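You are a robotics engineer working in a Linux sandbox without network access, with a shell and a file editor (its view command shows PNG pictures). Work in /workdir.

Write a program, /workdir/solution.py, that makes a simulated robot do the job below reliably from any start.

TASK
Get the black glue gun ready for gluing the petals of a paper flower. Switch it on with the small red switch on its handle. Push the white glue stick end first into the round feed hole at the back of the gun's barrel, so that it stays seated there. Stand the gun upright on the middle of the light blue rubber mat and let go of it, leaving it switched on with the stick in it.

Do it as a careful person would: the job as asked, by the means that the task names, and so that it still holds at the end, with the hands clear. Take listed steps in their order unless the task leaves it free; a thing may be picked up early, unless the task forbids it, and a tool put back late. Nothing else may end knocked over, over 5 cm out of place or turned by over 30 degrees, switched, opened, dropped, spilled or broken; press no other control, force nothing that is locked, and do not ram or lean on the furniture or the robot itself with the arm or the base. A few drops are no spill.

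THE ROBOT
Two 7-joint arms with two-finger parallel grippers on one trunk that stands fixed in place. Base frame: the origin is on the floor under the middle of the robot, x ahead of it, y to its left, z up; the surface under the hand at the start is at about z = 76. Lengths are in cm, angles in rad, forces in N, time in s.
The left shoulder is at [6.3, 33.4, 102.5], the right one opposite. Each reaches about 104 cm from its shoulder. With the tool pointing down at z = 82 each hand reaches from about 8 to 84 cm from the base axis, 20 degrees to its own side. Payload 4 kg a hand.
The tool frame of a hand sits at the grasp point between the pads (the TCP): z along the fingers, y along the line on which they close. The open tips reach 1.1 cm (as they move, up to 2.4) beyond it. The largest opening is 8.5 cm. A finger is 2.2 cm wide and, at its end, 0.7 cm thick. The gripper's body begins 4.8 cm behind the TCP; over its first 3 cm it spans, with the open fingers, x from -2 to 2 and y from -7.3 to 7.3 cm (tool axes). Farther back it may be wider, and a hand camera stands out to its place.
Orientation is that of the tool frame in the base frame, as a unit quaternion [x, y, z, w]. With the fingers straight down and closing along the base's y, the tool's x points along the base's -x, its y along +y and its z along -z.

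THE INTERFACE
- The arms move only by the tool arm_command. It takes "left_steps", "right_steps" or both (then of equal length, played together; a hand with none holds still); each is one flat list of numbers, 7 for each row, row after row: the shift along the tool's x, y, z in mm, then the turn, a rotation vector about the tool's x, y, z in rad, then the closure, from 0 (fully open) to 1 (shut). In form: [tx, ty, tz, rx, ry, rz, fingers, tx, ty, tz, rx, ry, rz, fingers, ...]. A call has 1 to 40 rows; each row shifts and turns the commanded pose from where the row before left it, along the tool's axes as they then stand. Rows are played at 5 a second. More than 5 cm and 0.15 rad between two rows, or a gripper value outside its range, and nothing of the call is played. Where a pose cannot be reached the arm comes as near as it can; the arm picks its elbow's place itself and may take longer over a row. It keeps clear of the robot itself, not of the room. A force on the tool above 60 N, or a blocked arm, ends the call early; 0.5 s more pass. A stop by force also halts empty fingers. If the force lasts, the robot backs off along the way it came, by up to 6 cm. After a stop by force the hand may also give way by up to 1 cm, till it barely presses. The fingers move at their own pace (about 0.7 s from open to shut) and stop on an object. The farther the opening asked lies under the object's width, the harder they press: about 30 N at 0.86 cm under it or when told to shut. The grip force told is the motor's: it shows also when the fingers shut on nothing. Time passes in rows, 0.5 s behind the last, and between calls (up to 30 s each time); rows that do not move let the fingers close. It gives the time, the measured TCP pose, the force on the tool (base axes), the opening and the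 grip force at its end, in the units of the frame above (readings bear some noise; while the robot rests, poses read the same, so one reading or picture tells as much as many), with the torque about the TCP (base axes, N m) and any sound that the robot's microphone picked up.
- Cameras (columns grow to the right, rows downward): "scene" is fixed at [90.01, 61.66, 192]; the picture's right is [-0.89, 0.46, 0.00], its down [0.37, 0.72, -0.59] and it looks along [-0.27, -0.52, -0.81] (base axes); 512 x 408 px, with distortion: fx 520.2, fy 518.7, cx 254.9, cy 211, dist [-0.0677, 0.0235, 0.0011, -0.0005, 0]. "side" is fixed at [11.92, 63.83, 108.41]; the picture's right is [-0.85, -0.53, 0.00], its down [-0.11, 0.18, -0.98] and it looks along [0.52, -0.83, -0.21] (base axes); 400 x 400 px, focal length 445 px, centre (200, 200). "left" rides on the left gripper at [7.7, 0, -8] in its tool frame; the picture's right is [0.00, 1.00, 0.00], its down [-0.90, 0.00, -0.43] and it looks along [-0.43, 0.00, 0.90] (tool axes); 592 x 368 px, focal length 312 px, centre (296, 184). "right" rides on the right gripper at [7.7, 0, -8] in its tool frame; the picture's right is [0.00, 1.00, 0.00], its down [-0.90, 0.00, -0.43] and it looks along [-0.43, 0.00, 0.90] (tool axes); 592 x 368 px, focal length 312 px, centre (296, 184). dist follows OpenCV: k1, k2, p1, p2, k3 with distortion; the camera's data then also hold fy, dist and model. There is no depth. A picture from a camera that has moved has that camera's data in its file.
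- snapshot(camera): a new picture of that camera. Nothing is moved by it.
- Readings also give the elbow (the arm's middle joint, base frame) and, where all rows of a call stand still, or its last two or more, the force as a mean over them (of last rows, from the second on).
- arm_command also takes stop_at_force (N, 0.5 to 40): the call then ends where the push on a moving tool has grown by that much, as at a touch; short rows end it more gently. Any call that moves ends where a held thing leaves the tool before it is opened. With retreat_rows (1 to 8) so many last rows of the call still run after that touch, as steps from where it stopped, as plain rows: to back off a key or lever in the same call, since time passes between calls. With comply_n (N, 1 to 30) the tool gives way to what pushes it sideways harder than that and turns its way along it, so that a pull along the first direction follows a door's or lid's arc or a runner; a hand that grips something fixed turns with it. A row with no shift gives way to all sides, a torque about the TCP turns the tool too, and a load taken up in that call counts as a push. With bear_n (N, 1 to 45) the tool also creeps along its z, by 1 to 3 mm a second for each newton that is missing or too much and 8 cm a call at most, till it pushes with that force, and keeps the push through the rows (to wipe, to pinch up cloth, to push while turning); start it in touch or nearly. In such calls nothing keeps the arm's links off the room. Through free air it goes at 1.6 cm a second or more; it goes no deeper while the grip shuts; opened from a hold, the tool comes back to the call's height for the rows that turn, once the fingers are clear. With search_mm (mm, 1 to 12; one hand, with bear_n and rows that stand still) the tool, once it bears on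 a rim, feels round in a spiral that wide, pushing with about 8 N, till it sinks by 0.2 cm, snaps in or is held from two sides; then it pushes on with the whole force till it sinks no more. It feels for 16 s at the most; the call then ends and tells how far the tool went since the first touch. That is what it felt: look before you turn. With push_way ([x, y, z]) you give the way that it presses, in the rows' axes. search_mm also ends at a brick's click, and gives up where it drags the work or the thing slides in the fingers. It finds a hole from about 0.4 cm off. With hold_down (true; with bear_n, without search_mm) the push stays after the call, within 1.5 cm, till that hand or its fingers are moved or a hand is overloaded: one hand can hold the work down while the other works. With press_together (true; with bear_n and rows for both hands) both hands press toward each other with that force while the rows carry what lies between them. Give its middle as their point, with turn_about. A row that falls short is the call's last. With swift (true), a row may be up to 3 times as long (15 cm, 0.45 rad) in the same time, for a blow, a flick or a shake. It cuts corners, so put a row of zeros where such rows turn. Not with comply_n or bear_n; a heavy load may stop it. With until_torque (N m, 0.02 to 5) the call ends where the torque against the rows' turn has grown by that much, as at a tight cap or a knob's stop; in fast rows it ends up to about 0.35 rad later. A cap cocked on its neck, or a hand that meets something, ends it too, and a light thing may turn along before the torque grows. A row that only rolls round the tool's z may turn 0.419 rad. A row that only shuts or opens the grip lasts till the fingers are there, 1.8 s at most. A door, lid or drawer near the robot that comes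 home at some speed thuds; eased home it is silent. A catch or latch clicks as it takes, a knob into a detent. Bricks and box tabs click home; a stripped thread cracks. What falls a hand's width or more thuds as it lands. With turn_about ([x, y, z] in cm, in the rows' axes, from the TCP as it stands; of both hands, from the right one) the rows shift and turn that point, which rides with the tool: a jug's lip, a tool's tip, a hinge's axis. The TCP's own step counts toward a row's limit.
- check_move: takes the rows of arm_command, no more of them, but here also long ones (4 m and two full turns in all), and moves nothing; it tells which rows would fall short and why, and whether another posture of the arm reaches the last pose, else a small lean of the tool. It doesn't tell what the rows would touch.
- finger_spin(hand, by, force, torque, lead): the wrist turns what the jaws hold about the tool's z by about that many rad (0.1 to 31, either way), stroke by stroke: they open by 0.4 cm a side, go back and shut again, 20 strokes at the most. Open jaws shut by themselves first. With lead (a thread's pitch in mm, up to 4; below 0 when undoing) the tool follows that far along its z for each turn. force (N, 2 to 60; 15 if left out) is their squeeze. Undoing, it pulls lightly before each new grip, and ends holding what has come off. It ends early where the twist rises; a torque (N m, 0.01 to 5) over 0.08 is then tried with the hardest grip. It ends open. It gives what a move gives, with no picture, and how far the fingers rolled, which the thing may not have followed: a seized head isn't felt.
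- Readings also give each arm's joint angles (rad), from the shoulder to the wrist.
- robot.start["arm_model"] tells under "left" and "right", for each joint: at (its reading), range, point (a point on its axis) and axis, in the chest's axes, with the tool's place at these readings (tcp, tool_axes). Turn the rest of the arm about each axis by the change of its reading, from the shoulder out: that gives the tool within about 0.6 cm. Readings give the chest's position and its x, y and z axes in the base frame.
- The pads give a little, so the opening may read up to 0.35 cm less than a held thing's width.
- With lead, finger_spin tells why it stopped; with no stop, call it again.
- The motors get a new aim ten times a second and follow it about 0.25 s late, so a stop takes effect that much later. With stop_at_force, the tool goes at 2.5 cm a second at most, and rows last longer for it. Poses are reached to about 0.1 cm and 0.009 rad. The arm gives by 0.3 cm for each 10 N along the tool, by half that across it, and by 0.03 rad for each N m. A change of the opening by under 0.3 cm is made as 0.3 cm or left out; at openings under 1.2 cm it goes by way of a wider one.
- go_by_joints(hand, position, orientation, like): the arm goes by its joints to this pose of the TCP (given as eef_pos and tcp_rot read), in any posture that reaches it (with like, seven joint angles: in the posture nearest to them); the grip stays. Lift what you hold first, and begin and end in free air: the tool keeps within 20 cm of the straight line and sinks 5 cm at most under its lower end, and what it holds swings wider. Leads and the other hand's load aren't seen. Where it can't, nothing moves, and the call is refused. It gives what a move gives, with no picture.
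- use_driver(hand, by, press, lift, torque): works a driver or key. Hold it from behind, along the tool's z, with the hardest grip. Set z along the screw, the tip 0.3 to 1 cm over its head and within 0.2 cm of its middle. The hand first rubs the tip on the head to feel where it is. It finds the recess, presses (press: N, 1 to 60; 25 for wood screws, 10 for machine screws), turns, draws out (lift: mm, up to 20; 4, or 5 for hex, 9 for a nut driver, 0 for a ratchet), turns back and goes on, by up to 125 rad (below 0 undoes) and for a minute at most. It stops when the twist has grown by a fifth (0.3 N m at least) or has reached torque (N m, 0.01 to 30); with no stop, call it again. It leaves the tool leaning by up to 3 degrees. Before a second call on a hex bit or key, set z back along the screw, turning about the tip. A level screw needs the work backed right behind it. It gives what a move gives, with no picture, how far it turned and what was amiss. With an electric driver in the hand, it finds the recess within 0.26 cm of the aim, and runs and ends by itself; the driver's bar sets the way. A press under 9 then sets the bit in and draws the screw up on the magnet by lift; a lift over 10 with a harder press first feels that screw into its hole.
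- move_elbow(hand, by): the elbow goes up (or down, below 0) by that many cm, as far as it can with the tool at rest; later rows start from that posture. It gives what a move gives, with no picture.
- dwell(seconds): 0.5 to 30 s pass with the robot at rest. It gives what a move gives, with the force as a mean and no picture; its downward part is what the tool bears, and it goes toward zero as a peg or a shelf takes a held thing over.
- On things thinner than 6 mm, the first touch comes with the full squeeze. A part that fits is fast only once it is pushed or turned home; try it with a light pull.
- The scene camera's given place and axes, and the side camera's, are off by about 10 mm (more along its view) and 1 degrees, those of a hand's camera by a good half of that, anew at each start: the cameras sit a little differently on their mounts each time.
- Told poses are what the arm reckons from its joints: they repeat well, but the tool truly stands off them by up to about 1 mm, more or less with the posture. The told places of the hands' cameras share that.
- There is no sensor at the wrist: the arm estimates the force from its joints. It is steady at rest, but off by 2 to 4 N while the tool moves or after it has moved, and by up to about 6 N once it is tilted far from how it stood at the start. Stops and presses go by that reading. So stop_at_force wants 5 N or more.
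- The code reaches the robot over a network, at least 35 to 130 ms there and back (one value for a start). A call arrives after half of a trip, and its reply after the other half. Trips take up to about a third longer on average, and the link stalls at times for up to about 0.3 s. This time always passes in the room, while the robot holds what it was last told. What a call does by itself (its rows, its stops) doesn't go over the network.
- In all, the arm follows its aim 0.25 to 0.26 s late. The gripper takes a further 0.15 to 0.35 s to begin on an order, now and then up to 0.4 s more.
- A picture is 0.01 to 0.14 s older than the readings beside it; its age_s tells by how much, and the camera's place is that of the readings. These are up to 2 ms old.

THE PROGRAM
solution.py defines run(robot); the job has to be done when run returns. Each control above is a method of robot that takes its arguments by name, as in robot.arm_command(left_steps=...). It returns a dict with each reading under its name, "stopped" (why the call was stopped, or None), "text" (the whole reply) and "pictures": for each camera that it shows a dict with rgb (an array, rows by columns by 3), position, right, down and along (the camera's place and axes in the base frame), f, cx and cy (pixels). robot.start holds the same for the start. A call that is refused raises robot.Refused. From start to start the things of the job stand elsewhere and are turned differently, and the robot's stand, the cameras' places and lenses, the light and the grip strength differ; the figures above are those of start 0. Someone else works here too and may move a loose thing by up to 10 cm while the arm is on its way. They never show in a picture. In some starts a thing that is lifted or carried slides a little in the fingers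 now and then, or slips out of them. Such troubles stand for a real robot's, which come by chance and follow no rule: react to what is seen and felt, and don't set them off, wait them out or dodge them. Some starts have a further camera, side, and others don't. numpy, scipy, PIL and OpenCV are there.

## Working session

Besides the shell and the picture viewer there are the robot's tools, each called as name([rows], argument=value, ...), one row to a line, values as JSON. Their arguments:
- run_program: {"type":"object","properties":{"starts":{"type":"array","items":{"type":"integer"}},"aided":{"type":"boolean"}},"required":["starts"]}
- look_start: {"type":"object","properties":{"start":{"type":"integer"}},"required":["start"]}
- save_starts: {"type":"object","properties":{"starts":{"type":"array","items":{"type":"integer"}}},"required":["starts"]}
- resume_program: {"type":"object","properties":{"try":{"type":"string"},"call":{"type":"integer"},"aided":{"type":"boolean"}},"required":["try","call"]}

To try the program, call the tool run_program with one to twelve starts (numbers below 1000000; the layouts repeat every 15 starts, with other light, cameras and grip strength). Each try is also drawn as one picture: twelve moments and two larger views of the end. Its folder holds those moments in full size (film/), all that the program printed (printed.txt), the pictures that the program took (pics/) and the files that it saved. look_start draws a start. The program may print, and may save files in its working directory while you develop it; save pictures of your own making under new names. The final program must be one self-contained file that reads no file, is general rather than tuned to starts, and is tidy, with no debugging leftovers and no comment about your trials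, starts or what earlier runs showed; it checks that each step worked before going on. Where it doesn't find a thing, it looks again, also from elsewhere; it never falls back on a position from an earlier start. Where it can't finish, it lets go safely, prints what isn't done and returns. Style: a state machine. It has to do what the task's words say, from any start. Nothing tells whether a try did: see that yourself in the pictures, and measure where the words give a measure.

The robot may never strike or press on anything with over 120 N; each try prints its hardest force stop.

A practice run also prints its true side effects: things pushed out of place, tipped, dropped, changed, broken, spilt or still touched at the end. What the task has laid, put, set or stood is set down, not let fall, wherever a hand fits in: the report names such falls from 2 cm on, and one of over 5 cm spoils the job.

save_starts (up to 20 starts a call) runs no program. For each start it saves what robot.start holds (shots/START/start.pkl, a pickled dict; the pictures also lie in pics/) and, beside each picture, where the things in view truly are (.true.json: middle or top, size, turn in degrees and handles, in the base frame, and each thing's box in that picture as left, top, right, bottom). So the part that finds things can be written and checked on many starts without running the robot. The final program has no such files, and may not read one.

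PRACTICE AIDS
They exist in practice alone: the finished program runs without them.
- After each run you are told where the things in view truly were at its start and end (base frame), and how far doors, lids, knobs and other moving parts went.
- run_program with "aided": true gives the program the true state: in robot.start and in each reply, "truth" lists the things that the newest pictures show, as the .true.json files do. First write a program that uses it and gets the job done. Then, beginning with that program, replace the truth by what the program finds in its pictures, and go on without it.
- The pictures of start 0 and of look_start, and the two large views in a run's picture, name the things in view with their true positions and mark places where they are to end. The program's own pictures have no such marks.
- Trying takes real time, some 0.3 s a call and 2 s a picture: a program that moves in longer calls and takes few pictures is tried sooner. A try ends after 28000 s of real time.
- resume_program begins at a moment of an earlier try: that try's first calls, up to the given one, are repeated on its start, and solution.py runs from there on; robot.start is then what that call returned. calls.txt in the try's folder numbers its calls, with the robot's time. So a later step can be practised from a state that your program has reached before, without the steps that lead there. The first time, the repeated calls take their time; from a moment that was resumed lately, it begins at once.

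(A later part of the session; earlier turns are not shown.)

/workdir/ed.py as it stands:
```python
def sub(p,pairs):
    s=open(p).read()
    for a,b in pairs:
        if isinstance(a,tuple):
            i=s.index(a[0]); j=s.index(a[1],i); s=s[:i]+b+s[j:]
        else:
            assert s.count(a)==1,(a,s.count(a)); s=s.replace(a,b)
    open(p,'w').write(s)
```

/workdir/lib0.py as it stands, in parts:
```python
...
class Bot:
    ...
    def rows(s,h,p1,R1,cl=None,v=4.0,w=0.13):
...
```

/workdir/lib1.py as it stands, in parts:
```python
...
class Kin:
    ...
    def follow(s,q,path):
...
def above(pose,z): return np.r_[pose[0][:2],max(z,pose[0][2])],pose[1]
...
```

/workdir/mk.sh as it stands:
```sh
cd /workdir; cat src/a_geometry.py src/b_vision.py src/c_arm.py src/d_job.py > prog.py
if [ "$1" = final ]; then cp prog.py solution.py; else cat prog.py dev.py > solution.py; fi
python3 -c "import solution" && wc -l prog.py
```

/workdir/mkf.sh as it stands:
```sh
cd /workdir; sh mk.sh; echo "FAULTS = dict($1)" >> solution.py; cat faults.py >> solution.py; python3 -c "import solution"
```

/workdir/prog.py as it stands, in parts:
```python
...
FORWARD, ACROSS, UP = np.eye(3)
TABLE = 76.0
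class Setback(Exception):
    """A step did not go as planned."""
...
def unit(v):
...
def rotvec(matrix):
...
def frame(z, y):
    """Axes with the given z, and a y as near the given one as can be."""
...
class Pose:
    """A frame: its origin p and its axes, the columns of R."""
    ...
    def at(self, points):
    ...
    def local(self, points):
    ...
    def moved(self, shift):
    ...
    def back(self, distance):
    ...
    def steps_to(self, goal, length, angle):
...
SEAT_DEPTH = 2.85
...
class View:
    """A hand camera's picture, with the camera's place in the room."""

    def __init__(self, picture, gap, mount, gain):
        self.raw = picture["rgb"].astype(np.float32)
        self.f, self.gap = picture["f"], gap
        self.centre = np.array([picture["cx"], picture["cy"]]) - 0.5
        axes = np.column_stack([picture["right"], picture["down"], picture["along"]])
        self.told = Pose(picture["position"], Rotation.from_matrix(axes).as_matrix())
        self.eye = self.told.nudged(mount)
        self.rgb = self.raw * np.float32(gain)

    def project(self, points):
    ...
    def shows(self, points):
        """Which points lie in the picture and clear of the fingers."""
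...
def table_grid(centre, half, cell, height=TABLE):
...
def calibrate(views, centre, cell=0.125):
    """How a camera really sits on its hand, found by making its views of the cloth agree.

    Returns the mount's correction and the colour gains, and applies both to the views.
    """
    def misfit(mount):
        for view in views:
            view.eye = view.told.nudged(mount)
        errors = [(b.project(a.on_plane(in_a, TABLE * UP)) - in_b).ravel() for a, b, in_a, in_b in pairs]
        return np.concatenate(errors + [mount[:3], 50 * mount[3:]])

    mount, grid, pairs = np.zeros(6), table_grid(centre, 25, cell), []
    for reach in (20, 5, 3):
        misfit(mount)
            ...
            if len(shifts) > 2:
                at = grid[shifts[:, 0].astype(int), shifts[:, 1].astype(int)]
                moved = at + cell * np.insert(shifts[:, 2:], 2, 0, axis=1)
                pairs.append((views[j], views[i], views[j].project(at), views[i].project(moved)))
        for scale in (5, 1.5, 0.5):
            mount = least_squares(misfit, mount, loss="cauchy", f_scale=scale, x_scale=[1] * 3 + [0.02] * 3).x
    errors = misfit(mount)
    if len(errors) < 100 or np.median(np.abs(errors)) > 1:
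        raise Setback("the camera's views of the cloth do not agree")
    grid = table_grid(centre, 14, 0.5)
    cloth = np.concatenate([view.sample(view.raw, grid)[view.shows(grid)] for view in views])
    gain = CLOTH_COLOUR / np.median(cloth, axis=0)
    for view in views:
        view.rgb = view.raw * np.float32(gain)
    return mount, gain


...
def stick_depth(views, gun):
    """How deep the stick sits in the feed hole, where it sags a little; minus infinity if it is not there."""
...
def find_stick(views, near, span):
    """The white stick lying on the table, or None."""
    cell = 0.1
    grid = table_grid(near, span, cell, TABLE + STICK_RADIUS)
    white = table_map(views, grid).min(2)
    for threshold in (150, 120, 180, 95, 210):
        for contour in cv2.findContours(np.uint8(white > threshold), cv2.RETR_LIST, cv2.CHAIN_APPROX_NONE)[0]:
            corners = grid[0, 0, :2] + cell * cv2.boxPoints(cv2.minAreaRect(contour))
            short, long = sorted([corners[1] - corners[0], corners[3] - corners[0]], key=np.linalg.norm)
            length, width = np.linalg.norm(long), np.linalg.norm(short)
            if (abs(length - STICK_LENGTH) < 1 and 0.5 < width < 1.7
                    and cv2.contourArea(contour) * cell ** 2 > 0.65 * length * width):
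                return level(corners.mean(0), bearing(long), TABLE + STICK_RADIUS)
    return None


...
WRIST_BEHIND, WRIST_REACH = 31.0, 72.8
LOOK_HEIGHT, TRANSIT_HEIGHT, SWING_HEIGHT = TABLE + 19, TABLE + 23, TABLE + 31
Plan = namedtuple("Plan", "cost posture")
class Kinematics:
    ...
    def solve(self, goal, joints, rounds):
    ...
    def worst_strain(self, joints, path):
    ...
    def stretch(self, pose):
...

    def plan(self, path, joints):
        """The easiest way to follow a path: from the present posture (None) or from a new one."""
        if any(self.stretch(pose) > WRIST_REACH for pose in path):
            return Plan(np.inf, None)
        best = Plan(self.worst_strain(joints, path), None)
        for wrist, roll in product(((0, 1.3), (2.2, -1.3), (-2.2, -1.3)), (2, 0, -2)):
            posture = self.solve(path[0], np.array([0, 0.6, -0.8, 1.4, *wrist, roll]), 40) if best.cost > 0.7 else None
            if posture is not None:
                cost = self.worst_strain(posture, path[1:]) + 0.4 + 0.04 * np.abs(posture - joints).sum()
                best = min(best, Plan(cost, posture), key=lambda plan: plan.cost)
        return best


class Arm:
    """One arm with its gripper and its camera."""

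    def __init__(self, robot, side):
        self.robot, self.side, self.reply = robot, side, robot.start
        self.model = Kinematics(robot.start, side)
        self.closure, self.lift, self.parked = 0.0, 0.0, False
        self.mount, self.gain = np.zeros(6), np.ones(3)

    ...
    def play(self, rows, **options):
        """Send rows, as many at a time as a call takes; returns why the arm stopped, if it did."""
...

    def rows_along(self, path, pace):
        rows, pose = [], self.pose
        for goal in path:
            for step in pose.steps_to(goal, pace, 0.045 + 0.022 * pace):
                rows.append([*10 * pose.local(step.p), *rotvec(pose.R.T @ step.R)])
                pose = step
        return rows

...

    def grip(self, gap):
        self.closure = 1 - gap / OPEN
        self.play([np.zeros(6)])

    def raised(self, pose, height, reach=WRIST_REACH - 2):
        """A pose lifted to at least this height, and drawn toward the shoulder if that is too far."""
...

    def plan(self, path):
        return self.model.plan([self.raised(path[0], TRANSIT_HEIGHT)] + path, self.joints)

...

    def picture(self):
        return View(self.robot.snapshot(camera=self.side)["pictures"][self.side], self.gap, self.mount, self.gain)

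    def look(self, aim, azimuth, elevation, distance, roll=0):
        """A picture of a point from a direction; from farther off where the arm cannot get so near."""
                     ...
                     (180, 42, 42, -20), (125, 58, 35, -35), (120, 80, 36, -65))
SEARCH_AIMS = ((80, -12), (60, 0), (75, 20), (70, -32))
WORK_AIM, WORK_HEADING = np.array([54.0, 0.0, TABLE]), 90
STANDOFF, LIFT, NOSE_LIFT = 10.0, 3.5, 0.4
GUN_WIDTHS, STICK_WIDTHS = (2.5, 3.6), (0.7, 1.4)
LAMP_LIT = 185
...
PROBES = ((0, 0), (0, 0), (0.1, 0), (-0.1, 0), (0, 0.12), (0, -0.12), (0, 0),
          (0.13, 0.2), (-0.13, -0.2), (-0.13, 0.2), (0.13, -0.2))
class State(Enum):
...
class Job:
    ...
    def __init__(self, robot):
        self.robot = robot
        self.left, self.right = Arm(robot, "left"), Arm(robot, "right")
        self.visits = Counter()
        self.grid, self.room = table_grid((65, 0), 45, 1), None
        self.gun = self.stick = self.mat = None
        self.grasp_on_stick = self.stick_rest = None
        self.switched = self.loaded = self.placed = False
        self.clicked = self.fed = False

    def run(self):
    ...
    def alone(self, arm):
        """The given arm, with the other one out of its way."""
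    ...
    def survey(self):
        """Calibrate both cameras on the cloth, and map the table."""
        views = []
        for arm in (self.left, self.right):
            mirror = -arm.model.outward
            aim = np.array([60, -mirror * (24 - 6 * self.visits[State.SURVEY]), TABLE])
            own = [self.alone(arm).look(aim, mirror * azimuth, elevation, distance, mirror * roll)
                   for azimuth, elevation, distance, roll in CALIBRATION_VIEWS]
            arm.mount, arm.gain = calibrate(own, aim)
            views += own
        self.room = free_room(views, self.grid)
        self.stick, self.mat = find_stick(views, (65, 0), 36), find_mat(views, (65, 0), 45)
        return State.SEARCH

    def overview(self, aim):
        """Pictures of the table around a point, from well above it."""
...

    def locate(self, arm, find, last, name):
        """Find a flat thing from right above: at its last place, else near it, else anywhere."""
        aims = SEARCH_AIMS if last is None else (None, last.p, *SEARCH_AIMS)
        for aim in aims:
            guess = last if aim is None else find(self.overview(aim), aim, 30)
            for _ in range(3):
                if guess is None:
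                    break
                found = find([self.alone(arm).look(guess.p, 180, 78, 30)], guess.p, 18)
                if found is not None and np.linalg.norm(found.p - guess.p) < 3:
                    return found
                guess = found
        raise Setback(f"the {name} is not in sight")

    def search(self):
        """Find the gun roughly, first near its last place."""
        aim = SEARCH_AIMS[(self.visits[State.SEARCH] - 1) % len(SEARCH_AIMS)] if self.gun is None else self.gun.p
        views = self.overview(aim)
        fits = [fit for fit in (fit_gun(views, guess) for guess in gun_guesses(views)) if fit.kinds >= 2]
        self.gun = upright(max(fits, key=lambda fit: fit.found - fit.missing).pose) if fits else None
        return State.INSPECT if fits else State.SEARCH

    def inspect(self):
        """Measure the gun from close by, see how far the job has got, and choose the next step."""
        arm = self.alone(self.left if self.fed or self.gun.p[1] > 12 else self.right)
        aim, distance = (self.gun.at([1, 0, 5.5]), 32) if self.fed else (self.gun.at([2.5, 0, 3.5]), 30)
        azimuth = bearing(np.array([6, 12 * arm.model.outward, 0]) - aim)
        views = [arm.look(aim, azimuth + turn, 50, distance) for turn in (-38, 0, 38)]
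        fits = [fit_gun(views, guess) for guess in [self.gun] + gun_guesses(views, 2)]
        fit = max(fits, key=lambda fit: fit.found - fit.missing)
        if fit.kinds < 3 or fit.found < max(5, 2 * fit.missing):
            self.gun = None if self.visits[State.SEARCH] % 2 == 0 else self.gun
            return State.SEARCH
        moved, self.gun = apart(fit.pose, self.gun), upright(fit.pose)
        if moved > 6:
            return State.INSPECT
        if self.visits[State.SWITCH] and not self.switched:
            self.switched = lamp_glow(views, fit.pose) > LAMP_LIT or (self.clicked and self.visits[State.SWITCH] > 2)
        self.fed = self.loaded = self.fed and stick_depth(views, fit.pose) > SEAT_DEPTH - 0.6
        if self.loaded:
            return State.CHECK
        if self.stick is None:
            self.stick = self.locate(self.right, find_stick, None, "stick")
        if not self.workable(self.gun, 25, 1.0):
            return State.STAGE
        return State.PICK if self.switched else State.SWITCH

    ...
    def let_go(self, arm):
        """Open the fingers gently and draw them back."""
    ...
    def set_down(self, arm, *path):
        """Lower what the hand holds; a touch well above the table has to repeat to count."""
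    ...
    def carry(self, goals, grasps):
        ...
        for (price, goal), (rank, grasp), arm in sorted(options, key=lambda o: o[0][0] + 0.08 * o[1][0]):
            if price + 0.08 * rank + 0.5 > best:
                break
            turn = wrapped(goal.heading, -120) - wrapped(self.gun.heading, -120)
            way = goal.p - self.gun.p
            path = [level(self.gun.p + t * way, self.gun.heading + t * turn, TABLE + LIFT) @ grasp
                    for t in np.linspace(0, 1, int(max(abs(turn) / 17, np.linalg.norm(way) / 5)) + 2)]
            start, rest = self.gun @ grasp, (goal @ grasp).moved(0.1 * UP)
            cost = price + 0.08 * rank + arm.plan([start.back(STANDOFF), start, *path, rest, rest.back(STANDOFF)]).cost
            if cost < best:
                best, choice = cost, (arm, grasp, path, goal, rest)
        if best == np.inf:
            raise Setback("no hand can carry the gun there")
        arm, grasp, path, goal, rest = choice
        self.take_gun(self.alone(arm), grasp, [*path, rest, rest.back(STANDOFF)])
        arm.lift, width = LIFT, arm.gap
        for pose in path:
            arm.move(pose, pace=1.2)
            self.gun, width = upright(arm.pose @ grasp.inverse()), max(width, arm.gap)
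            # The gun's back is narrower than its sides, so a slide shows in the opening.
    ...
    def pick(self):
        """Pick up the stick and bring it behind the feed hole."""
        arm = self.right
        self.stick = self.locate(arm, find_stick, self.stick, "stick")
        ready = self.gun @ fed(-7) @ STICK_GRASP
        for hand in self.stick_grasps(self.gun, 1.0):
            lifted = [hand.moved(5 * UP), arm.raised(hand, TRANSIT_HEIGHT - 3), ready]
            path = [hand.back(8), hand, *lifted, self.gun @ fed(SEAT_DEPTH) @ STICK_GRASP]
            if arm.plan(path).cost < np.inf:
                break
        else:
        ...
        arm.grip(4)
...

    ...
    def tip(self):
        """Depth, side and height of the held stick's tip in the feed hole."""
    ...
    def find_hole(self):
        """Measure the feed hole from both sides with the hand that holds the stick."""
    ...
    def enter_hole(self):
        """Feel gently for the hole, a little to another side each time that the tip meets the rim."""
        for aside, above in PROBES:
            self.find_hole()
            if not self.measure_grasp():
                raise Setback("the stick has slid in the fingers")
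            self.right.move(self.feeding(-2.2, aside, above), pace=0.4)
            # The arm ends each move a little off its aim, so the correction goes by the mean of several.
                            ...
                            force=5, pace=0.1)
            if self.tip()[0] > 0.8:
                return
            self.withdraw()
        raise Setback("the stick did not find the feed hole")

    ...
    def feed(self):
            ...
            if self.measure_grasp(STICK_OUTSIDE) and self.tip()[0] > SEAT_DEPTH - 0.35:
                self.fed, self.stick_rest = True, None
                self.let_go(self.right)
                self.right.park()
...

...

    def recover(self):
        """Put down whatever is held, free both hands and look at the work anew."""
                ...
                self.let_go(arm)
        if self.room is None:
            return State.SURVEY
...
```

```bash
cd /workdir
cat > t3.py <<'E'
from ed import sub
sub('src/b_vision.py',[
('''    """A hand camera's picture, with the camera's place in the room."""

    def __init__(self, picture, gap, mount, gain):
''','''    """A picture with its camera's place in the room, and the opening of the fingers that it shows."""

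    def __init__(self, picture, gap=np.inf, mount=np.zeros(6), gain=1):
'''),
('''    """How a camera really sits on its hand, found by making its views of the cloth agree.

    Returns the mount's correction and the colour gains, and applies both to the views.
    """
''','''    """How a camera really sits on its hand, found by moving its views until they agree on the cloth."""
'''),
('''        raise Setback("the camera's views of the cloth do not agree")
    grid = table_grid(centre, 14, 0.5)
''','''        raise Setback("the camera's views of the cloth do not agree")
    return mount


def balance(views, centre):
    """Give the cloth its standard colour in the views of one camera; returns the gains that do so."""
    grid = table_grid(centre, 14, 0.5)
'''),
('    return mount, gain\n','    return gain\n'),
('''                    and cv2.contourArea(contour) * cell ** 2 > 0.65 * length * width):
''','''                    and cv2.contourArea(contour) * cell ** 2 > 0.65 * length * width
                    and np.abs(corners - near[:2]).max() < span - 0.5):
'''),
])
sub('src/c_arm.py',[
(('    def plan(self, path, joints):','class Arm:'),'''    def plans(self, path, joints):
        """The ways to follow a path, the easiest first: from the present posture (None) or from a new one."""
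        if any(self.stretch(pose) > WRIST_REACH for pose in path):
            return []
        plans = [Plan(self.worst_strain(joints, path), None)]
        for wrist, roll in product(((0, 1.3), (2.2, -1.3), (-2.2, -1.3)), (2, 0, -2)):
            if min(plan.cost for plan in plans) < 0.7:
                break
            posture = self.solve(path[0], np.array([0, 0.6, -0.8, 1.4, *wrist, roll]), 40)
            if posture is not None:
                cost = self.worst_strain(posture, path[1:]) + 0.4 + 0.04 * np.abs(posture - joints).sum()
                plans.append(Plan(cost, posture))
        return sorted((plan for plan in plans if plan.cost < np.inf), key=lambda plan: plan.cost)


'''),
(('    def rows_along(self, path, pace):','    def grip(self, gap):'),'''    def follow(self, path, pace, slack=1.5, **options):
        """Follow a path by so many cm a row; returns why the arm stopped, if it did."""
        rows, pose, self.parked = [], self.pose, False
        for goal in path:
            for step in pose.steps_to(goal, pace, 0.045 + 0.022 * pace):
                rows.append([*10 * pose.local(step.p), *rotvec(pose.R.T @ step.R)])
                pose = step
        stopped = self.play(rows, **options)
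        if not stopped and np.linalg.norm(self.pose.p - pose.p) > slack:
            raise Setback(f"the {self.side} arm fell short")
        return stopped

    def move(self, *path, pace=4.0, **options):
        """Follow a path through free air."""
        stopped = self.follow(path, pace, **options)
        if stopped:
            raise Setback(f"the {self.side} arm stopped: {stopped}")

    def feel(self, *path, force, pace=0.5):
        """Follow a path slowly; tells whether a touch of this force ended the move."""
        return bool(self.follow(path, pace, stop_at_force=force))

'''),
(('    def plan(self, path):','    def picture(self):'),'''    def plans(self, path):
        return self.model.plans([self.raised(path[0], TRANSIT_HEIGHT)] + path, self.joints)

    def swing(self, over, posture):
        """Change the posture high above the work; tells whether the arm found a way."""
        self.move(self.raised(self.pose, SWING_HEIGHT, WRIST_REACH - 5))
        high = self.raised(over, SWING_HEIGHT, WRIST_REACH - 5)
        try:
            self.reply = self.robot.go_by_joints(hand=self.side, position=high.p.tolist(), like=posture.tolist(),
                                                 orientation=Rotation.from_matrix(high.R).as_quat().tolist())
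        except self.robot.Refused:
            return False
        return True

    def travel(self, path):
        """Go over the work to a path's first pose, in a posture from which the rest can be followed."""
        if not any(plan.posture is None or self.swing(path[0], plan.posture) for plan in self.plans(path)):
            raise Setback(f"the {self.side} arm cannot reach")
        self.move(self.raised(self.pose, TRANSIT_HEIGHT), self.raised(path[0], TRANSIT_HEIGHT), path[0])

    def park(self):
        if not self.parked:
            aside = Pose([38, 40 * self.model.outward, 108], frame(-UP, self.pose.R[:, 1]))
            self.move(self.raised(self.pose, TRANSIT_HEIGHT), aside, slack=12)
            self.parked = True

'''),
])
sub('src/d_job.py',[
('SEARCH_AIMS = ((80, -12), (60, 0), (75, 20), (70, -32))\n','SEARCH_AIMS = ((80, -12), (60, 0), (75, 20), (70, -32), (52, -18), (52, 18))\n'),
('arm.mount, arm.gain = calibrate(own, aim)','arm.mount, arm.gain = calibrate(own, aim), balance(own, aim)'),
(('    def locate(self, arm, find, last, name):','    def search(self):'),'''    def guesses(self, find, last):
        """Where a flat thing may lie: at its last place, else where the fixed camera or a hand's shows it."""
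        yield last
        self.left.park()
        self.right.park()
        scene = [View(self.robot.snapshot(camera="scene")["pictures"]["scene"])]
        balance(scene, WORK_AIM)
        yield find(scene, WORK_AIM, 38)
        for aim in SEARCH_AIMS:
            yield find(self.overview(aim), aim, 24)

    def locate(self, arm, find, last, name):
        """Measure a flat thing from right above."""
        for guess in self.guesses(find, last):
            for _ in range(3):
                if guess is None or np.linalg.norm(guess.p[:2]) > FARTHEST:
                    break
                found = find([self.alone(arm).look(guess.p, 180, 78, 30)], guess.p, 18)
                if found is not None and np.linalg.norm(found.p - guess.p) < 3:
                    return found
                guess = found
        raise Setback(f"the {name} is not in sight")

'''),
('WORK_AIM, WORK_HEADING = np.array([54.0, 0.0, TABLE]), 90\n','WORK_AIM, WORK_HEADING = np.array([54.0, 0.0, TABLE]), 90\nFARTHEST = 92\n'),
("        self.clicked = self.fed = False\n","        self.clicked = False\n"),
('''        arm = self.alone(self.left if self.fed or self.gun.p[1] > 12 else self.right)
        aim, distance = (self.gun.at([1, 0, 5.5]), 32) if self.fed else (self.gun.at([2.5, 0, 3.5]), 30)
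''','''        fed_once = self.visits[State.FEED] > 0
        arm = self.alone(self.left if fed_once or self.gun.p[1] > 12 else self.right)
        aim, distance = (self.gun.at([1, 0, 5.5]), 32) if fed_once else (self.gun.at([2.5, 0, 3.5]), 30)
'''),
("self.fed = self.loaded = self.fed and stick_depth(views, fit.pose) > SEAT_DEPTH - 0.6","self.loaded = fed_once and stick_depth(views, fit.pose) > SEAT_DEPTH - 0.6"),
('''            cost = price + 0.08 * rank + arm.plan([start.back(STANDOFF), start, *path, rest, rest.back(STANDOFF)]).cost
            if cost < best:
                best, choice = cost, (arm, grasp, path, goal, rest)
''','''            for plan in arm.plans([start.back(STANDOFF), start, *path, rest, rest.back(STANDOFF)]):
                if price + 0.08 * rank + plan.cost < best:
                    best, choice = price + 0.08 * rank + plan.cost, (arm, grasp, path, goal, rest)
'''),
("            if arm.plan(path).cost < np.inf:\n","            if arm.plans(path):\n"),
('''            if self.tip()[0] > 0.8:
                return
''','''            if self.right.holding and self.tip()[0] > 0.8:
                return
'''),
('''        for aside, above in PROBES:
            self.find_hole()
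''','''        for aside, above in PROBES:
            if not self.right.holding:
                raise Setback("the stick has left the fingers")
            self.find_hole()
'''),
("                self.fed, self.stick_rest = True, None\n","                self.stick_rest = None\n"),
(('    def recover(self):','        if self.room is None:'),'''    def put_stick_back(self):
        arm, rest = self.alone(self.right), self.stick_rest
        arm.move(arm.raised(arm.pose, TRANSIT_HEIGHT), arm.raised(rest, TRANSIT_HEIGHT), pace=2)
        if arm.feel(rest.moved(3 * UP), force=10):
            raise Setback("the stick's place is no longer free")
        self.set_down(arm, rest)

    def recover(self):
        """Put down whatever is held, free both hands and look at the work anew."""
        with_stick = self.right.holding and self.stick_rest is not None
        for arm in [self.left] if with_stick else [self.right, self.left]:
            if arm.holding and arm.lift:
                self.set_down(arm, arm.pose.moved(-arm.lift * UP))
            elif arm.pose.p[2] < TABLE + 18 or arm.closure == 1:
                self.let_go(arm)
        if with_stick:
            self.put_stick_back()
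        self.stick_rest = None
'''),
])
E
python3 t3.py && sed -i "s/^wrap_fn('calibrate'.*/wrap_fn('calibrate', lambda r, *a: r2(r[:3]) + r2(np.degrees(r[3:])))/" dev.py && sh mk.sh && grep -n 'self.fed\|\.plan(' prog.py
```

```text
1159 prog.py
```

```bash
cd /workdir; cat > t3.py <<'E'
from ed import sub
sub('src/d_job.py',[
('''            raise Setback("the stick's place is no longer free")
''','''            self.stick_rest = rest.moved(6 * unit((rest.p - self.gun.p) * [1, 1, 0]))
            raise Setback("the stick's place is no longer free")
''')])
E
python3 t3.py; sh mkf.sh "gun1=.3,gun2=.3,gun3=.3,gun4=.3,mat=.4,last_mat=.3,last_stick=.3,stick=.3,drop_stick=.5,drop_stick2=.4,drop_stage=.5,drop_place=.5"; grep -h 'whiteness' runs/018*/log.txt | wc -l
```

```text
1160 prog.py
103
```

run_program(starts=[48,55,60,64,65,68], aided=true)

```text
start 48: the program ran to its end; ended at 596 s after 329 calls; force stops 0; side effects: none; picture: runs/024_start48/film.png
truly, at the start (base frame, cm): hot glue stick middle [70.0, 2.0, 76.5], turned 0.0 degrees; glue gun's feed hole top [89.0, -7.9, 84.8], turned -98.0 degrees; glue gun middle [86.4, -7.5, 82.1], turned -98.0 degrees; silicone drip mat middle [71.7, 17.6, 76.1], turned 107.0 degrees
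truly, at the end (base frame, cm): glue gun switch middle [74.2, 14.1, 79.8], turned to 12.0 degrees (shut -12.0, open 12.0); hot glue stick middle [72.5, 17.0, 88.1], turned 63.0 degrees; glue gun's feed hole top [69.1, 18.7, 84.8], turned 62.0 degrees; glue gun middle [71.3, 17.4, 82.1], turned 62.0 degrees; silicone drip mat middle [71.7, 17.6, 76.1], turned 107.0 degrees; bamboo skewer middle [50.0, 50.0, 76.1], turned -90.0 degrees; crepe petal middle [66.7, 48.2, 76.1], its own corners [[64.1, 47.0, 76.2], [68.1, 46.1, 76.2], [68.7, 49.7, 76.2], [64.6, 50.2, 76.1]], 100% lying open
truly, parts that move: glue gun switch turns from -12 (shut) to 12 (open) degrees: -12 at the start, -12 to 12 on the way, 12 at the end; glue gun trigger turns from 0 (shut) to 18 (open) degrees: -0 at the start, -0 to -0 on the way, -0 at the end; pliers handle turns from 0 (shut) to 24 (open) degrees: 12 at the start, 3.6 to 12 on the way, 3.6 at the end; wire stand turns from 0 (shut) to 95 (open) degrees: 0.8 at the start, -0 to 3.7 on the way, 0.7 at the end
FAULTS ['drop_stick2', 'gun2', 'gun3']
switch: the gun is no longer where it was
hold: the gun is no longer where it was
feed: the stick has slid in the fingers
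The glue gun is on, loaded and standing on its mat.

start 55: the program ran to its end; ended at 529 s after 265 calls; force stops 0; side effects: none; picture: runs/024_start55/film.png
truly, at the start (base frame, cm): glue gun switch middle [78.0, -22.6, 79.7], turned to -12.0 degrees (shut -12.0, open 12.0); hot glue stick middle [70.0, -8.0, 76.5], turned 0.0 degrees; glue gun's feed hole top [84.7, -22.6, 84.8], turned -77.0 degrees; glue gun middle [82.2, -23.2, 82.1], turned -77.0 degrees; silicone drip mat middle [71.9, 12.0, 76.1], turned -146.0 degrees
truly, at the end (base frame, cm): glue gun switch middle [69.5, 8.1, 79.8], turned to 12.0 degrees (shut -12.0, open 12.0); hot glue stick middle [71.6, 10.7, 88.1], turned 173.0 degrees; glue gun's feed hole top [72.0, 14.5, 84.8], turned -8.0 degrees; glue gun middle [71.7, 11.9, 82.1], turned -8.0 degrees; silicone drip mat middle [71.9, 12.0, 76.1], turned -146.0 degrees; bamboo skewer middle [50.0, 40.0, 76.1], turned -90.0 degrees; crepe petal middle [66.7, 38.2, 76.1], its own corners [[64.1, 37.1, 76.2], [68.1, 36.1, 76.2], [68.7, 39.7, 76.2], [64.6, 40.2, 76.1]], 100% lying open; crepe petal middle [65.4, 51.2, 76.1], its own corners [[64.1, 48.7, 76.2], [67.7, 50.4, 76.2], [66.0, 53.6, 76.2], [62.6, 51.5, 76.2]], 100% lying open; crepe petal middle [67.8, 44.2, 76.2], its own corners [[65.8, 42.2, 76.2], [69.8, 42.8, 76.1], [69.1, 46.2, 76.1], [65.2, 45.3, 76.2]], 100% lying open
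truly, parts that move: glue gun switch turns from -12 (shut) to 12 (open) degrees: -12 at the start, -12 to 12 on the way, 12 at the end; glue gun trigger turns from 0 (shut) to 18 (open) degrees: -0 at the start, -0 to -0 on the way, -0 at the end; wire stand turns from 0 (shut) to 95 (open) degrees: 0.8 at the start, 0.3 to 0.9 on the way, 0.3 at the end; pliers handle turns from 0 (shut) to 24 (open) degrees: 12 at the start, 12 to 12 on the way, 12 at the end
FAULTS ['drop_stick2', 'gun3', 'last_mat']
hold: the gun is no longer where it was
feed: the stick has left the fingers
The glue gun is on, loaded and standing on its mat.

start 60: the program ran to its end; ended at 471 s after 216 calls; force stops 0; side effects: none; picture: runs/024_start60/film.png
truly, at the start (base frame, cm): hot glue stick middle [60.0, -8.0, 76.5], turned 0.0 degrees; glue gun's feed hole top [83.3, -14.6, 84.8], turned -64.0 degrees; glue gun middle [81.1, -15.7, 82.1], turned -64.0 degrees; silicone drip mat middle [56.3, 19.8, 76.1], turned 65.0 degrees; glue gun cord middle [66.5, -48.1, 76.8]; long-nose pliers middle [81.8, -31.0, 76.7], turned -4.0 degrees
truly, at the end (base frame, cm): glue gun switch middle [56.6, 15.3, 79.8], turned to 12.0 degrees (shut -12.0, open 12.0); hot glue stick middle [57.6, 18.7, 88.1], turned 1.0 degrees; glue gun's feed hole top [55.7, 22.1, 84.9], turned 23.0 degrees; glue gun middle [56.6, 19.7, 82.2], turned 23.0 degrees; silicone drip mat middle [56.3, 19.8, 76.1], turned 65.0 degrees; bamboo skewer middle [40.0, 40.0, 76.1], turned -90.0 degrees; crepe petal middle [56.7, 38.2, 76.1], its own corners [[54.1, 37.0, 76.2], [58.1, 36.1, 76.2], [58.7, 39.7, 76.2], [54.6, 40.2, 76.1]], 100% lying open; wire stand middle [53.6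, 26.1, 76.7], turned to 0.4 degrees (shut 0.0, open 95.0); crepe petal middle [57.8, 44.2, 76.2], its own corners [[55.8, 42.2, 76.2], [59.8, 42.8, 76.1], [59.1, 46.2, 76.1], [55.2, 45.3, 76.2]], 100% lying open; crepe petal middle [55.4, 51.2, 76.1], its own corners [[54.1, 48.7, 76.2], [57.7, 50.4, 76.2], [56.0, 53.6, 76.2], [52.6, 51.5, 76.2]], 100% lying open; glue gun trigger middle [55.8, 21.3, 79.6], turned to -0.0 degrees (shut 0.0, open 18.0); glue gun cord middle [63.5, -33.1, 76.8]; crepe petal middle [67.9, 37.8, 76.2], its own corners [[66.0, 35.7, 76.2], [70.0, 36.5, 76.1], [69.1, 39.9, 76.1], [65.2, 38.7, 76.2]], 100% lying open; crepe petal middle [66.3, 50.6, 76.1], its own corners [[64.1, 48.8, 76.2], [68.2, 48.9, 76.2], [67.8, 52.5, 76.2], [63.8, 52.0, 76.1]], 100% lying open; crepe petal middle [69.2, 44.4, 76.1], its own corners [[66.5, 43.6, 76.2], [70.3, 42.1, 76.2], [71.4, 45.6, 76.2], [67.4, 46.6, 76.2]], 100% lying open
truly, parts that move: glue gun switch turns from -12 (shut) to 12 (open) degrees: -12 at the start, -12 to 12 on the way, 12 at the end; glue gun trigger turns from 0 (shut) to 18 (open) degrees: -0 at the start, -0 to -0 on the way, -0 at the end; wire stand turns from 0 (shut) to 95 (open) degrees: 0.7 at the start, 0.2 to 0.7 on the way, 0.4 at the end; pliers handle turns from 0 (shut) to 24 (open) degrees: 12 at the start, 12 to 12 on the way, 12 at the end
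FAULTS ['drop_stick', 'mat']
pick: the stick has slid in the fingers
The glue gun is on, loaded and standing on its mat.

start 64: the program ran to its end; ended at 609 s after 311 calls; force stops 0; side effects: none; picture: runs/024_start64/film.png
truly, at the start (base frame, cm): glue gun switch middle [60.0, -11.9, 79.7], turned to -12.0 degrees (shut -12.0, open 12.0); hot glue stick middle [60.0, 2.0, 76.5], turned 0.0 degrees; glue gun's feed hole top [66.8, -12.5, 84.8], turned -82.0 degrees; glue gun middle [64.2, -12.9, 82.1], turned -82.0 degrees; silicone drip mat middle [61.2, 17.2, 76.1], turned -30.0 degrees; glue gun trigger middle [66.0, -12.7, 79.5], turned to -0.0 degrees (shut 0.0, open 18.0); glue gun cord middle [60.1, -36.0, 76.8]; wire stand middle [71.2, -11.9, 76.6], turned to 0.8 degrees (shut 0.0, open 95.0)
truly, at the end (base frame, cm): glue gun switch middle [60.3, 12.6, 79.7], turned to 12.0 degrees (shut -12.0, open 12.0); hot glue stick middle [60.8, 15.5, 88.1], turned -49.0 degrees; glue gun's feed hole top [60.4, 19.4, 84.9], turned 11.0 degrees; glue gun middle [61.1, 16.9, 82.2], turned 11.0 degrees; silicone drip mat middle [61.4, 17.1, 76.1], turned -29.0 degrees; crepe petal middle [56.7, 48.2, 76.1], its own corners [[54.1, 47.0, 76.2], [58.1, 46.1, 76.2], [58.7, 49.7, 76.2], [54.6, 50.2, 76.1]], 100% lying open; crepe petal middle [57.8, 54.2, 76.2], its own corners [[55.8, 52.2, 76.2], [59.8, 52.8, 76.1], [59.1, 56.2, 76.1], [55.2, 55.3, 76.2]], 100% lying open; wire stand middle [60.1, 23.4, 76.7], turned to 15.5 degrees (shut 0.0, open 95.0); crepe petal middle [55.4, 61.2, 76.1], its own corners [[54.1, 58.7, 76.2], [57.7, 60.4, 76.2], [56.1, 63.6, 76.2], [52.6, 61.5, 76.2]], 100% lying open; glue gun trigger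 middle [60.9, 18.6, 79.6], turned to -0.0 degrees (shut 0.0, open 18.0); glue gun cord middle [67.3, -30.6, 76.8]; crepe petal middle [67.9, 47.8, 76.2], its own corners [[66.0, 45.7, 76.2], [70.0, 46.5, 76.1], [69.1, 49.9, 76.1], [65.3, 48.7, 76.2]], 100% lying open
truly, parts that move: glue gun switch turns from -12 (shut) to 12 (open) degrees: -12 at the start, -12 to 12 on the way, 12 at the end; glue gun trigger turns from 0 (shut) to 18 (open) degrees: -0 at the start, -0 to -0 on the way, -0 at the end; wire stand turns from 0 (shut) to 95 (open) degrees: 0.8 at the start, 0.1 to 15.5 on the way, 15.5 at the end; pliers handle turns from 0 (shut) to 24 (open) degrees: 12 at the start, 10.6 to 12 on the way, 10.6 at the end
FAULTS ['drop_stage', 'drop_stick', 'gun4', 'mat', 'stick']
stage: the gun has slid in the fingers
pick: the stick is no longer where it was
recover: the right arm fell short
recover: the right arm fell short
recover: the right arm fell short
recover: the right arm fell short
recover: the right arm fell short
recover: the right arm fell short
recover: the right arm fell short
recover: the right arm fell short
pick: the stick has slid in the fingers
place: the gun is no longer where it was
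The glue gun is on, loaded and standing on its mat.

start 65: the program ran to its end; ended at 774 s after 398 calls; force stops 0; side effects: glue stick was dropped, not set down; picture: runs/024_start65/film.png
truly, at the start (base frame, cm): hot glue stick middle [55.0, -13.0, 76.5], turned 0.0 degrees; glue gun's feed hole top [77.3, -24.4, 84.8], turned -131.0 degrees; glue gun middle [75.4, -22.7, 82.1], turned -131.0 degrees; silicone drip mat middle [49.6, 14.9, 76.1], turned 35.0 degrees; crepe petal middle [68.7, 8.6, 76.1], its own corners [[67.4, 11.1, 76.2], [66.8, 7.1, 76.2], [70.3, 6.7, 76.2], [70.5, 10.8, 76.2]], 100% lying open; crepe petal middle [51.7, 33.2, 76.1], its own corners [[49.1, 32.0, 76.2], [53.1, 31.1, 76.2], [53.7, 34.7, 76.2], [49.6, 35.2, 76.1]], 100% lying open; bamboo skewer middle [35.0, 35.0, 76.1], turned -90.0 degrees; magenta paper flower middle [85.6, -2.4, 79.3], turned -90.0 degrees; crepe petal middle [62.9, 32.8, 76.2], its own corners [[61.0, 30.7, 76.2], [65.0, 31.5, 76.1], [64.1, 34.9, 76.1], [60.2, 33.7, 76.2]], 100% lying open; pink paper flower middle [87.5, 3.9, 79.2], turned -90.0 degrees; crepe petal middle [52.8, 39.2, 76.2], its own corners [[50.8, 37.2, 76.2], [54.8, 37.8, 76.1], [54.1, 41.2, 76.1], [50.2, 40.3, 76.2]], 100% lying open
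truly, at the end (base frame, cm): glue gun switch middle [62.2, -12.6, 79.6], turned to 12.0 degrees (shut -12.0, open 12.0); hot glue stick middle [58.6, -17.3, 76.5], turned -159.0 degrees; glue gun's feed hole top [65.3, -6.5, 84.7], turned -13.0 degrees; glue gun middle [64.7, -9.0, 82.0], turned -13.0 degrees; silicone drip mat middle [49.6, 14.9, 76.1], turned 35.0 degrees; bamboo skewer middle [35.0, 35.0, 76.1], turned -90.0 degrees; crepe petal middle [50.4, 46.2, 76.1], its own corners [[49.1, 43.7, 76.2], [52.7, 45.4, 76.2], [51.0, 48.6, 76.2], [47.6, 46.5, 76.2]], 100% lying open; crepe petal middle [52.8, 39.2, 76.2], its own corners [[50.8, 37.2, 76.2], [54.8, 37.8, 76.1], [54.1, 41.2, 76.1], [50.2, 40.3, 76.2]], 100% lying open; crepe petal middle [51.7, 33.2, 76.1], its own corners [[49.1, 32.0, 76.2], [53.1, 31.1, 76.2], [53.7, 34.7, 76.2], [49.6, 35.2, 76.1]], 100% lying open; crepe petal middle [54.2, 52.7, 76.1], its own corners [[51.7, 51.4, 76.2], [55.7, 50.8, 76.2], [56.1, 54.2, 76.2], [52.0, 54.5, 76.1]], 100% lying open; crepe petal middle [61.3, 45.6, 76.1], its own corners [[59.1, 43.8, 76.2], [63.2, 43.9, 76.2], [62.8, 47.5, 76.2], [58.8, 47.0, 76.1]], 100% lying open; crepe petal middle [62.9, 32.8, 76.2], its own corners [[61.0, 30.7, 76.2], [65.0, 31.5, 76.1], [64.1, 34.9, 76.1], [60.2, 33.7, 76.2]], 100% lying open; crepe petal middle [64.2, 39.4, 76.1], its own corners [[61.5, 38.6, 76.2], [65.3, 37.2, 76.2], [66.4, 40.6, 76.2], [62.4, 41.6, 76.2]], 100% lying open; crepe leaf middle [57.5, 60.0, 76.2], its own corners [[53.3, 58.6, 76.3], [60.6, 58.7, 76.4], [60.5, 61.5, 76.3], [53.2, 61.1, 76.3]], 100% lying open; glue gun cord middle [64.3, -52.4, 76.8]; crepe petal middle [65.6, 52.5, 76.3], its own corners [[62.8, 52.2, 76.2], [66.3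, 50.1, 76.1], [67.9, 53.3, 76.1], [64.3, 55.0, 76.2]], 100% lying open
truly, parts that move: glue gun trigger turns from 0 (shut) to 18 (open) degrees: -0 at the start, -0 to -0 on the way, -0 at the end; pliers handle turns from 0 (shut) to 24 (open) degrees: 12 at the start, 10.5 to 17.9 on the way, 17.9 at the end; wire stand turns from 0 (shut) to 95 (open) degrees: 0.8 at the start, 0.5 to 27.4 on the way, 27.4 at the end; glue gun switch turns from -12 (shut) to 12 (open) degrees: -12 at the start, -12 to 12 on the way, 12 at the end
FAULTS ['drop_place', 'drop_stick', 'drop_stick2', 'gun2', 'gun3', 'last_mat', 'mat', 'stick']
stage: the gun has slid in the fingers
stage: the gun has slid in the fingers
switch: the gun is no longer where it was
pick: the stick is no longer where it was
pick: the stick has slid in the fingers
hold: the gun is no longer where it was
feed: the stick has slid in the fingers
pick: the fingers did not close on the stick
pick: the fingers did not close on the stick
pick: the right arm stopped: stopped in row 18 (right hand): the held thing left the tool; the commanded pose is now the measured one
place: the gun has slid in the fingers
Not done: seating the stick, standing the gun on the mat

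start 68: the program ran to its end; ended at 1090 s after 432 calls; force stops 0; side effects: glue stick was dropped, not set down; picture: runs/024_start68/film.png
truly, at the start (base frame, cm): hot glue stick middle [55.0, -3.0, 76.5], turned 0.0 degrees; glue gun's feed hole top [71.0, -12.3, 84.8], turned 91.0 degrees; glue gun middle [73.6, -12.2, 82.1], turned 91.0 degrees; silicone drip mat middle [55.8, 18.4, 76.1], turned -57.0 degrees; crepe petal middle [68.7, 18.6, 76.1], its own corners [[67.4, 21.1, 76.2], [66.8, 17.1, 76.2], [70.3, 16.7, 76.2], [70.5, 20.8, 76.2]], 100% lying open
truly, at the end (base frame, cm): hot glue stick middle [56.7, -3.2, 76.8], turned -166.0 degrees; glue gun's feed hole top [64.3, 4.0, 84.8], turned 0.0 degrees; glue gun middle [64.3, 1.5, 82.1], turned 0.0 degrees; silicone drip mat middle [55.8, 18.4, 76.1], turned -57.0 degrees; crepe petal middle [51.7, 43.2, 76.1], its own corners [[49.1, 42.0, 76.2], [53.1, 41.1, 76.2], [53.7, 44.7, 76.2], [49.6, 45.2, 76.1]], 100% lying open; crepe petal middle [52.8, 49.2, 76.2], its own corners [[50.8, 47.2, 76.2], [54.8, 47.8, 76.1], [54.1, 51.2, 76.1], [50.2, 50.3, 76.2]], 100% lying open; glue gun cord middle [57.6, -32.9, 76.8]; crepe petal middle [50.4, 56.2, 76.1], its own corners [[49.1, 53.7, 76.2], [52.7, 55.4, 76.2], [51.0, 58.6, 76.2], [47.6, 56.5, 76.2]], 100% lying open; crepe petal middle [62.9, 42.8, 76.2], its own corners [[61.0, 40.7, 76.2], [65.0, 41.5, 76.1], [64.1, 44.9, 76.1], [60.3, 43.7, 76.2]], 100% lying open; crepe petal middle [64.2, 49.4, 76.1], its own corners [[61.5, 48.6, 76.2], [65.3, 47.2, 76.2], [66.4, 50.6, 76.2], [62.4, 51.6, 76.2]], 100% lying open; crepe petal middle [54.2, 62.7, 76.1], its own corners [[51.7, 61.4, 76.2], [55.7, 60.8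, 76.2], [56.1, 64.2, 76.2], [52.0, 64.5, 76.1]], 100% lying open; crepe petal middle [61.3, 55.6, 76.1], its own corners [[59.1, 53.8, 76.2], [63.2, 53.9, 76.2], [62.8, 57.5, 76.2], [58.8, 57.0, 76.1]], 100% lying open; glue gun plug middle [68.0, -60.0, 81.0], turned -90.0 degrees
truly, parts that move: wire stand turns from 0 (shut) to 95 (open) degrees: 0.9 at the start, 0 to 0.9 on the way, -0 at the end; glue gun trigger turns from 0 (shut) to 18 (open) degrees: -0 at the start, -0 to -0 on the way, -0 at the end; pliers handle turns from 0 (shut) to 24 (open) degrees: 12 at the start, 12 to 12 on the way, 12 at the end; glue gun switch turns from -12 (shut) to 12 (open) degrees: -12 at the start, -12 to -12 on the way, -12 at the end
FAULTS ['drop_stick', 'gun2', 'mat']
stage: the left arm fell short
switch: the gun is no longer where it was
pick: the stick has slid in the fingers
recover: the right arm fell short
feed: the right arm fell short
feed: the right arm fell short
feed: the right arm fell short
feed: the right arm fell short
feed: the right arm fell short
feed: the right arm fell short
Not done: seating the stick, standing the gun on the mat
```

```bash
cd /workdir; f=runs/024_start68; awk '/^== stage/{c++} c==1' $f/log.txt | cut -c1-190 | head -150
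```

```text
== stage call 48 t 81
   #49 85.9 r n10  [37.97 -39.99 108.04] F [1.4, -0.9, 1.3] gap 8.53 
   #50 87.2 l n1  [37.90 39.88 108.02] F [-0.7, -0.3, -0.4] gap 6.52 
   #51 88.2 l n1  [37.90 39.89 108.02] F [-0.7, -0.2, -0.3] gap 6.52 
   #52 97.2 l JOINTS  [60.84 -12.38 106.97] F [0.7, 0.7, -1.2] gap 6.52 
   #53 99.0 l n6  [60.81 -12.34 89.78] F [1.0, 0.8, -1.8] gap 6.52 
   #54 snap 18 left
  . gun_is_at (np.True_, [('nozzle', 0.19)])
   #55 103.8 l n21 10 [67.27 -12.10 82.06] F [1.1, 1.4, -0.6] gap 6.52 
   #56 105.2 l n1  [67.29 -12.20 82.07] F [1.0, 0.5, -0.2] gap 3.08 
   #57 106.4 l n3  [67.25 -12.19 85.56] F [-0.3, 0.6, -4.0] gap 3.08 
   #58 107.7 l n4  [65.78 -8.19 85.58] F [0.8, 0.5, -3.6] gap 3.08 
   #59 109.9 l n4  [64.94 -4.45 85.62] F [1.9, 0.1, -3.7] gap 3.08 
   #60 111.4 l n4  [64.30 -0.75 85.65] F [1.3, 1.1, -4.0] gap 3.08 
   #61 113.6 l n4  [64.08 2.73 85.48] F [0.0, 0.7, -3.3] gap 3.08 
   #62 114.6 l n4  [63.99 3.70 85.59] F [-0.4, 0.3, -1.9] gap 3.08  left hand out of reach, approached as far as the arm can: ro
!!  stage Setback('the left arm fell short')
 = cpu 1.4 gun ('[67.21 -2.64]', 120) err [-0.76 -0.09 -0.00] [0.00 0.00 4.25] tilt 1 stand 0.6 on False loaded False stick [55.05 -2.90 -90.00] mat [55.80 18.40 32.00]
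== recover call 62 t 115
   #63 116.8 l n8 5 [63.94 3.64 82.08] F [0.9, 0.2, -1.0] gap 3.08 
   #64 118.3 l n1  [63.97 3.55 81.96] F [0.2, 0.4, -0.6] gap 3.92 
   #65 119.6 l n1  [63.96 3.56 82.07] F [0.2, 0.4, -0.8] gap 6.4 
   #66 120.8 l n3  [61.10 9.44 89.67] F [0.4, 0.3, -1.1] gap 6.4 
 = cpu 0.0 gun ('[67.21 -2.64]', 120) err [-0.71 -0.22 -0.00] [0.00 0.00 4.25] tilt 0 stand 0.0 on False loaded False stick [55.05 -2.90 -90.00] mat [55.80 18.40 32.00]
== inspect call 66 t 121
   #67 123.8 l n13  [41.84 34.76 106.54] F [1.5, -1.1, -1.0] gap 6.4  left hand out of reach, approached as far as the arm can: ro
   #68 127.6 r n15  [58.41 5.47 97.92] F [0.7, -0.2, 1.1] gap 8.53 
   #69 snap 19 right
   #70 129.5 r n6  [57.21 -2.92 98.15] F [0.5, 0.0, 1.7] gap 8.53 
   #71 snap 20 right
   #72 131.3 r n6  [61.89 -10.32 97.43] F [0.5, 1.1, 0.1] gap 8.53 
   #73 snap 21 right
  . fit_gun [66.65 -1.90 76.07] 117 found 13 missing 0 kinds 5 [0.23 -0.03 0.07] [-0.07 0.38 0.79]
  . fit_gun [66.65 -1.90 76.07] 117 found 13 missing 0 kinds 5 [0.23 -0.03 0.07] [-0.06 0.38 0.79]
  . fit_gun [66.65 -1.90 76.07] 117 found 13 missing 0 kinds 5 [0.23 -0.03 0.07] [-0.07 0.38 0.79]
 = cpu 1.2 gun ('[66.63 -1.88]', 117) err [0.23 -0.03 -0.00] [0.00 0.00 0.79] tilt 0 stand 0.0 on False loaded False stick [55.05 -2.90 -90.00] mat [55.80 18.40 32.00]
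```

```bash
cd /workdir; f=runs/024_start68; grep -n '^==\|^!!\|lamp\|out of reach\|JOINTS' $f/log.txt | cut -c1-130 | sed -n '8,75p'; grep -h lamp_glow runs/0[12][0-9]*/log.txt | awk '{print $3}' | sort -n | tr '\n' ' '
```

```text
57:== inspect call 42 t 74
68:== stage call 48 t 81
72:   #52 97.2 l JOINTS  [60.84 -12.38 106.97] F [0.7, 0.7, -1.2] gap 6.52 
83:   #62 114.6 l n4  [63.99 3.70 85.59] F [-0.4, 0.3, -1.9] gap 3.08  left hand out of reach, approached as far as the arm can: r
84:!!  stage Setback('the left arm fell short')
86:== recover call 62 t 115
92:== inspect call 66 t 121
93:   #67 123.8 l n13  [41.84 34.76 106.54] F [1.5, -1.1, -1.0] gap 6.4  left hand out of reach, approached as far as the arm can:
104:== stage call 73 t 131
108:   #77 152.7 l JOINTS  [60.92 9.36 106.97] F [-0.3, 0.3, -1.0] gap 6.4 
122:== inspect call 88 t 171
134:!!  FAULT gun2
135:== switch call 95 t 183
140:!!  switch Setback('the gun is no longer where it was')
142:== recover call 98 t 190
146:== inspect call 100 t 192
157:== inspect call 106 t 200
167:  . lamp_glow 196.0
169:== pick call 112 t 207
175:   #117 226.0 r JOINTS  [55.02 -10.13 107.06] F [0.2, 1.3, 1.1] gap 4.05 
182:!!  FAULT drop_stick
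189:!!  pick Setback('the stick has slid in the fingers')
191:== recover call 127 t 242
194:   #130 246.8 r n3  [63.99 -5.86 104.36] F [1.2, -0.1, 0.5] gap 5.47  right hand out of reach, approached as far as the arm ca
195:!!  recover Setback('the right arm fell short')
197:== recover call 130 t 247
199:== inspect call 130 t 247
201:   #132 261.2 r JOINTS  [52.86 5.46 106.97] F [-0.1, -0.1, 1.5] gap 8.48 
212:== pick call 138 t 268
218:   #143 287.0 r JOINTS  [58.27 -10.64 107.01] F [0.4, 1.2, 0.7] gap 4.05 
229:== hold call 150 t 300
238:== feed call 156 t 313
239:   #157 314.4 r n5  [66.10 -2.90 97.56] F [0.4, -0.3, 0.0] gap 1.08  right hand out of reach, approached as far as the arm can
240:!!  feed Setback('the right arm fell short')
242:== recover call 157 t 314
255:== inspect call 168 t 339
260:   #173 363.3 l JOINTS  [53.74 5.20 106.96] F [1.4, 0.6, -0.8] gap 8.53 
270:== pick call 177 t 367
273:   #180 385.1 r JOINTS  [53.41 -5.93 107.04] F [0.5, 0.2, 0.7] gap 8.53 
279:   #185 404.0 r JOINTS  [58.21 -10.58 106.97] F [-0.7, -0.4, 0.5] gap 3.96 
290:== hold call 192 t 417
293:   #195 433.7 l JOINTS  [63.82 14.52 107.05] F [0.7, 0.2, -0.9] gap 6.52 
301:== feed call 200 t 443
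302:   #201 444.6 r n5  [66.11 -3.18 97.57] F [0.3, -2.4, 0.3] gap 1.08  right hand out of reach, approached as far as the arm can
303:!!  feed Setback('the right arm fell short')
305:== recover call 201 t 445
318:== inspect call 212 t 470
321:   #215 487.4 l JOINTS  [58.78 13.20 106.98] F [0.5, 0.2, -1.0] gap 8.53 
333:== pick call 221 t 493
336:   #224 511.1 r JOINTS  [53.38 -5.85 107.04] F [1.6, -0.8, 1.5] gap 8.48 
342:   #229 528.7 r JOINTS  [58.43 -10.44 107.00] F [-0.2, 1.1, 1.4] gap 4.0 
353:== hold call 236 t 543
356:   #239 558.6 l JOINTS  [63.96 14.48 107.00] F [0.8, 1.0, -1.9] gap 6.52 
364:== feed call 244 t 568
365:   #245 569.2 r n5  [66.14 -2.99 97.65] F [1.6, 0.0, 0.5] gap 1.08  right hand out of reach, approached as far as the arm can:
366:!!  feed Setback('the right arm fell short')
368:== recover call 245 t 569
381:== inspect call 256 t 596
384:   #259 613.1 l JOINTS  [58.75 13.22 107.01] F [0.3, 1.0, -1.9] gap 8.53 
396:== pick call 265 t 618
399:   #268 635.6 r JOINTS  [53.40 -5.79 107.01] F [1.8, -0.3, 1.3] gap 8.53 
405:   #273 652.9 r JOINTS  [58.56 -10.28 106.97] F [0.1, 0.6, 0.0] gap 4.05 
416:== hold call 280 t 667
419:   #283 683.0 l JOINTS  [64.03 14.36 106.96] F [0.3, 0.9, -0.7] gap 6.52 
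427:== feed call 288 t 692
428:   #289 694.1 r n5  [66.25 -3.27 97.64] F [0.5, -0.2, -0.3] gap 1.08  right hand out of reach, approached as far as the arm ca
429:!!  feed Setback('the right arm fell short')
431:== recover call 289 t 694
99.0 149.0 156.0 161.0 196.0 212.0 237.0 238.0 239.0 240.0 242.0 243.0 244.0 245.0 246.0 246.0 247.0 249.0 249.0 250.0 250.0 250.5 251.0 251.0 253.0 254.0 254.0 255.0 255.0 255.0 255.0 255.0 255.0 255.0 255.0 255.0 255.0 255.0 255.0 255.0 255.0 255.0 255.0 255.0 255.0 255.0 255.0 255.0 255.0 255.0 255.0 255.0 255.0 255.0 
```

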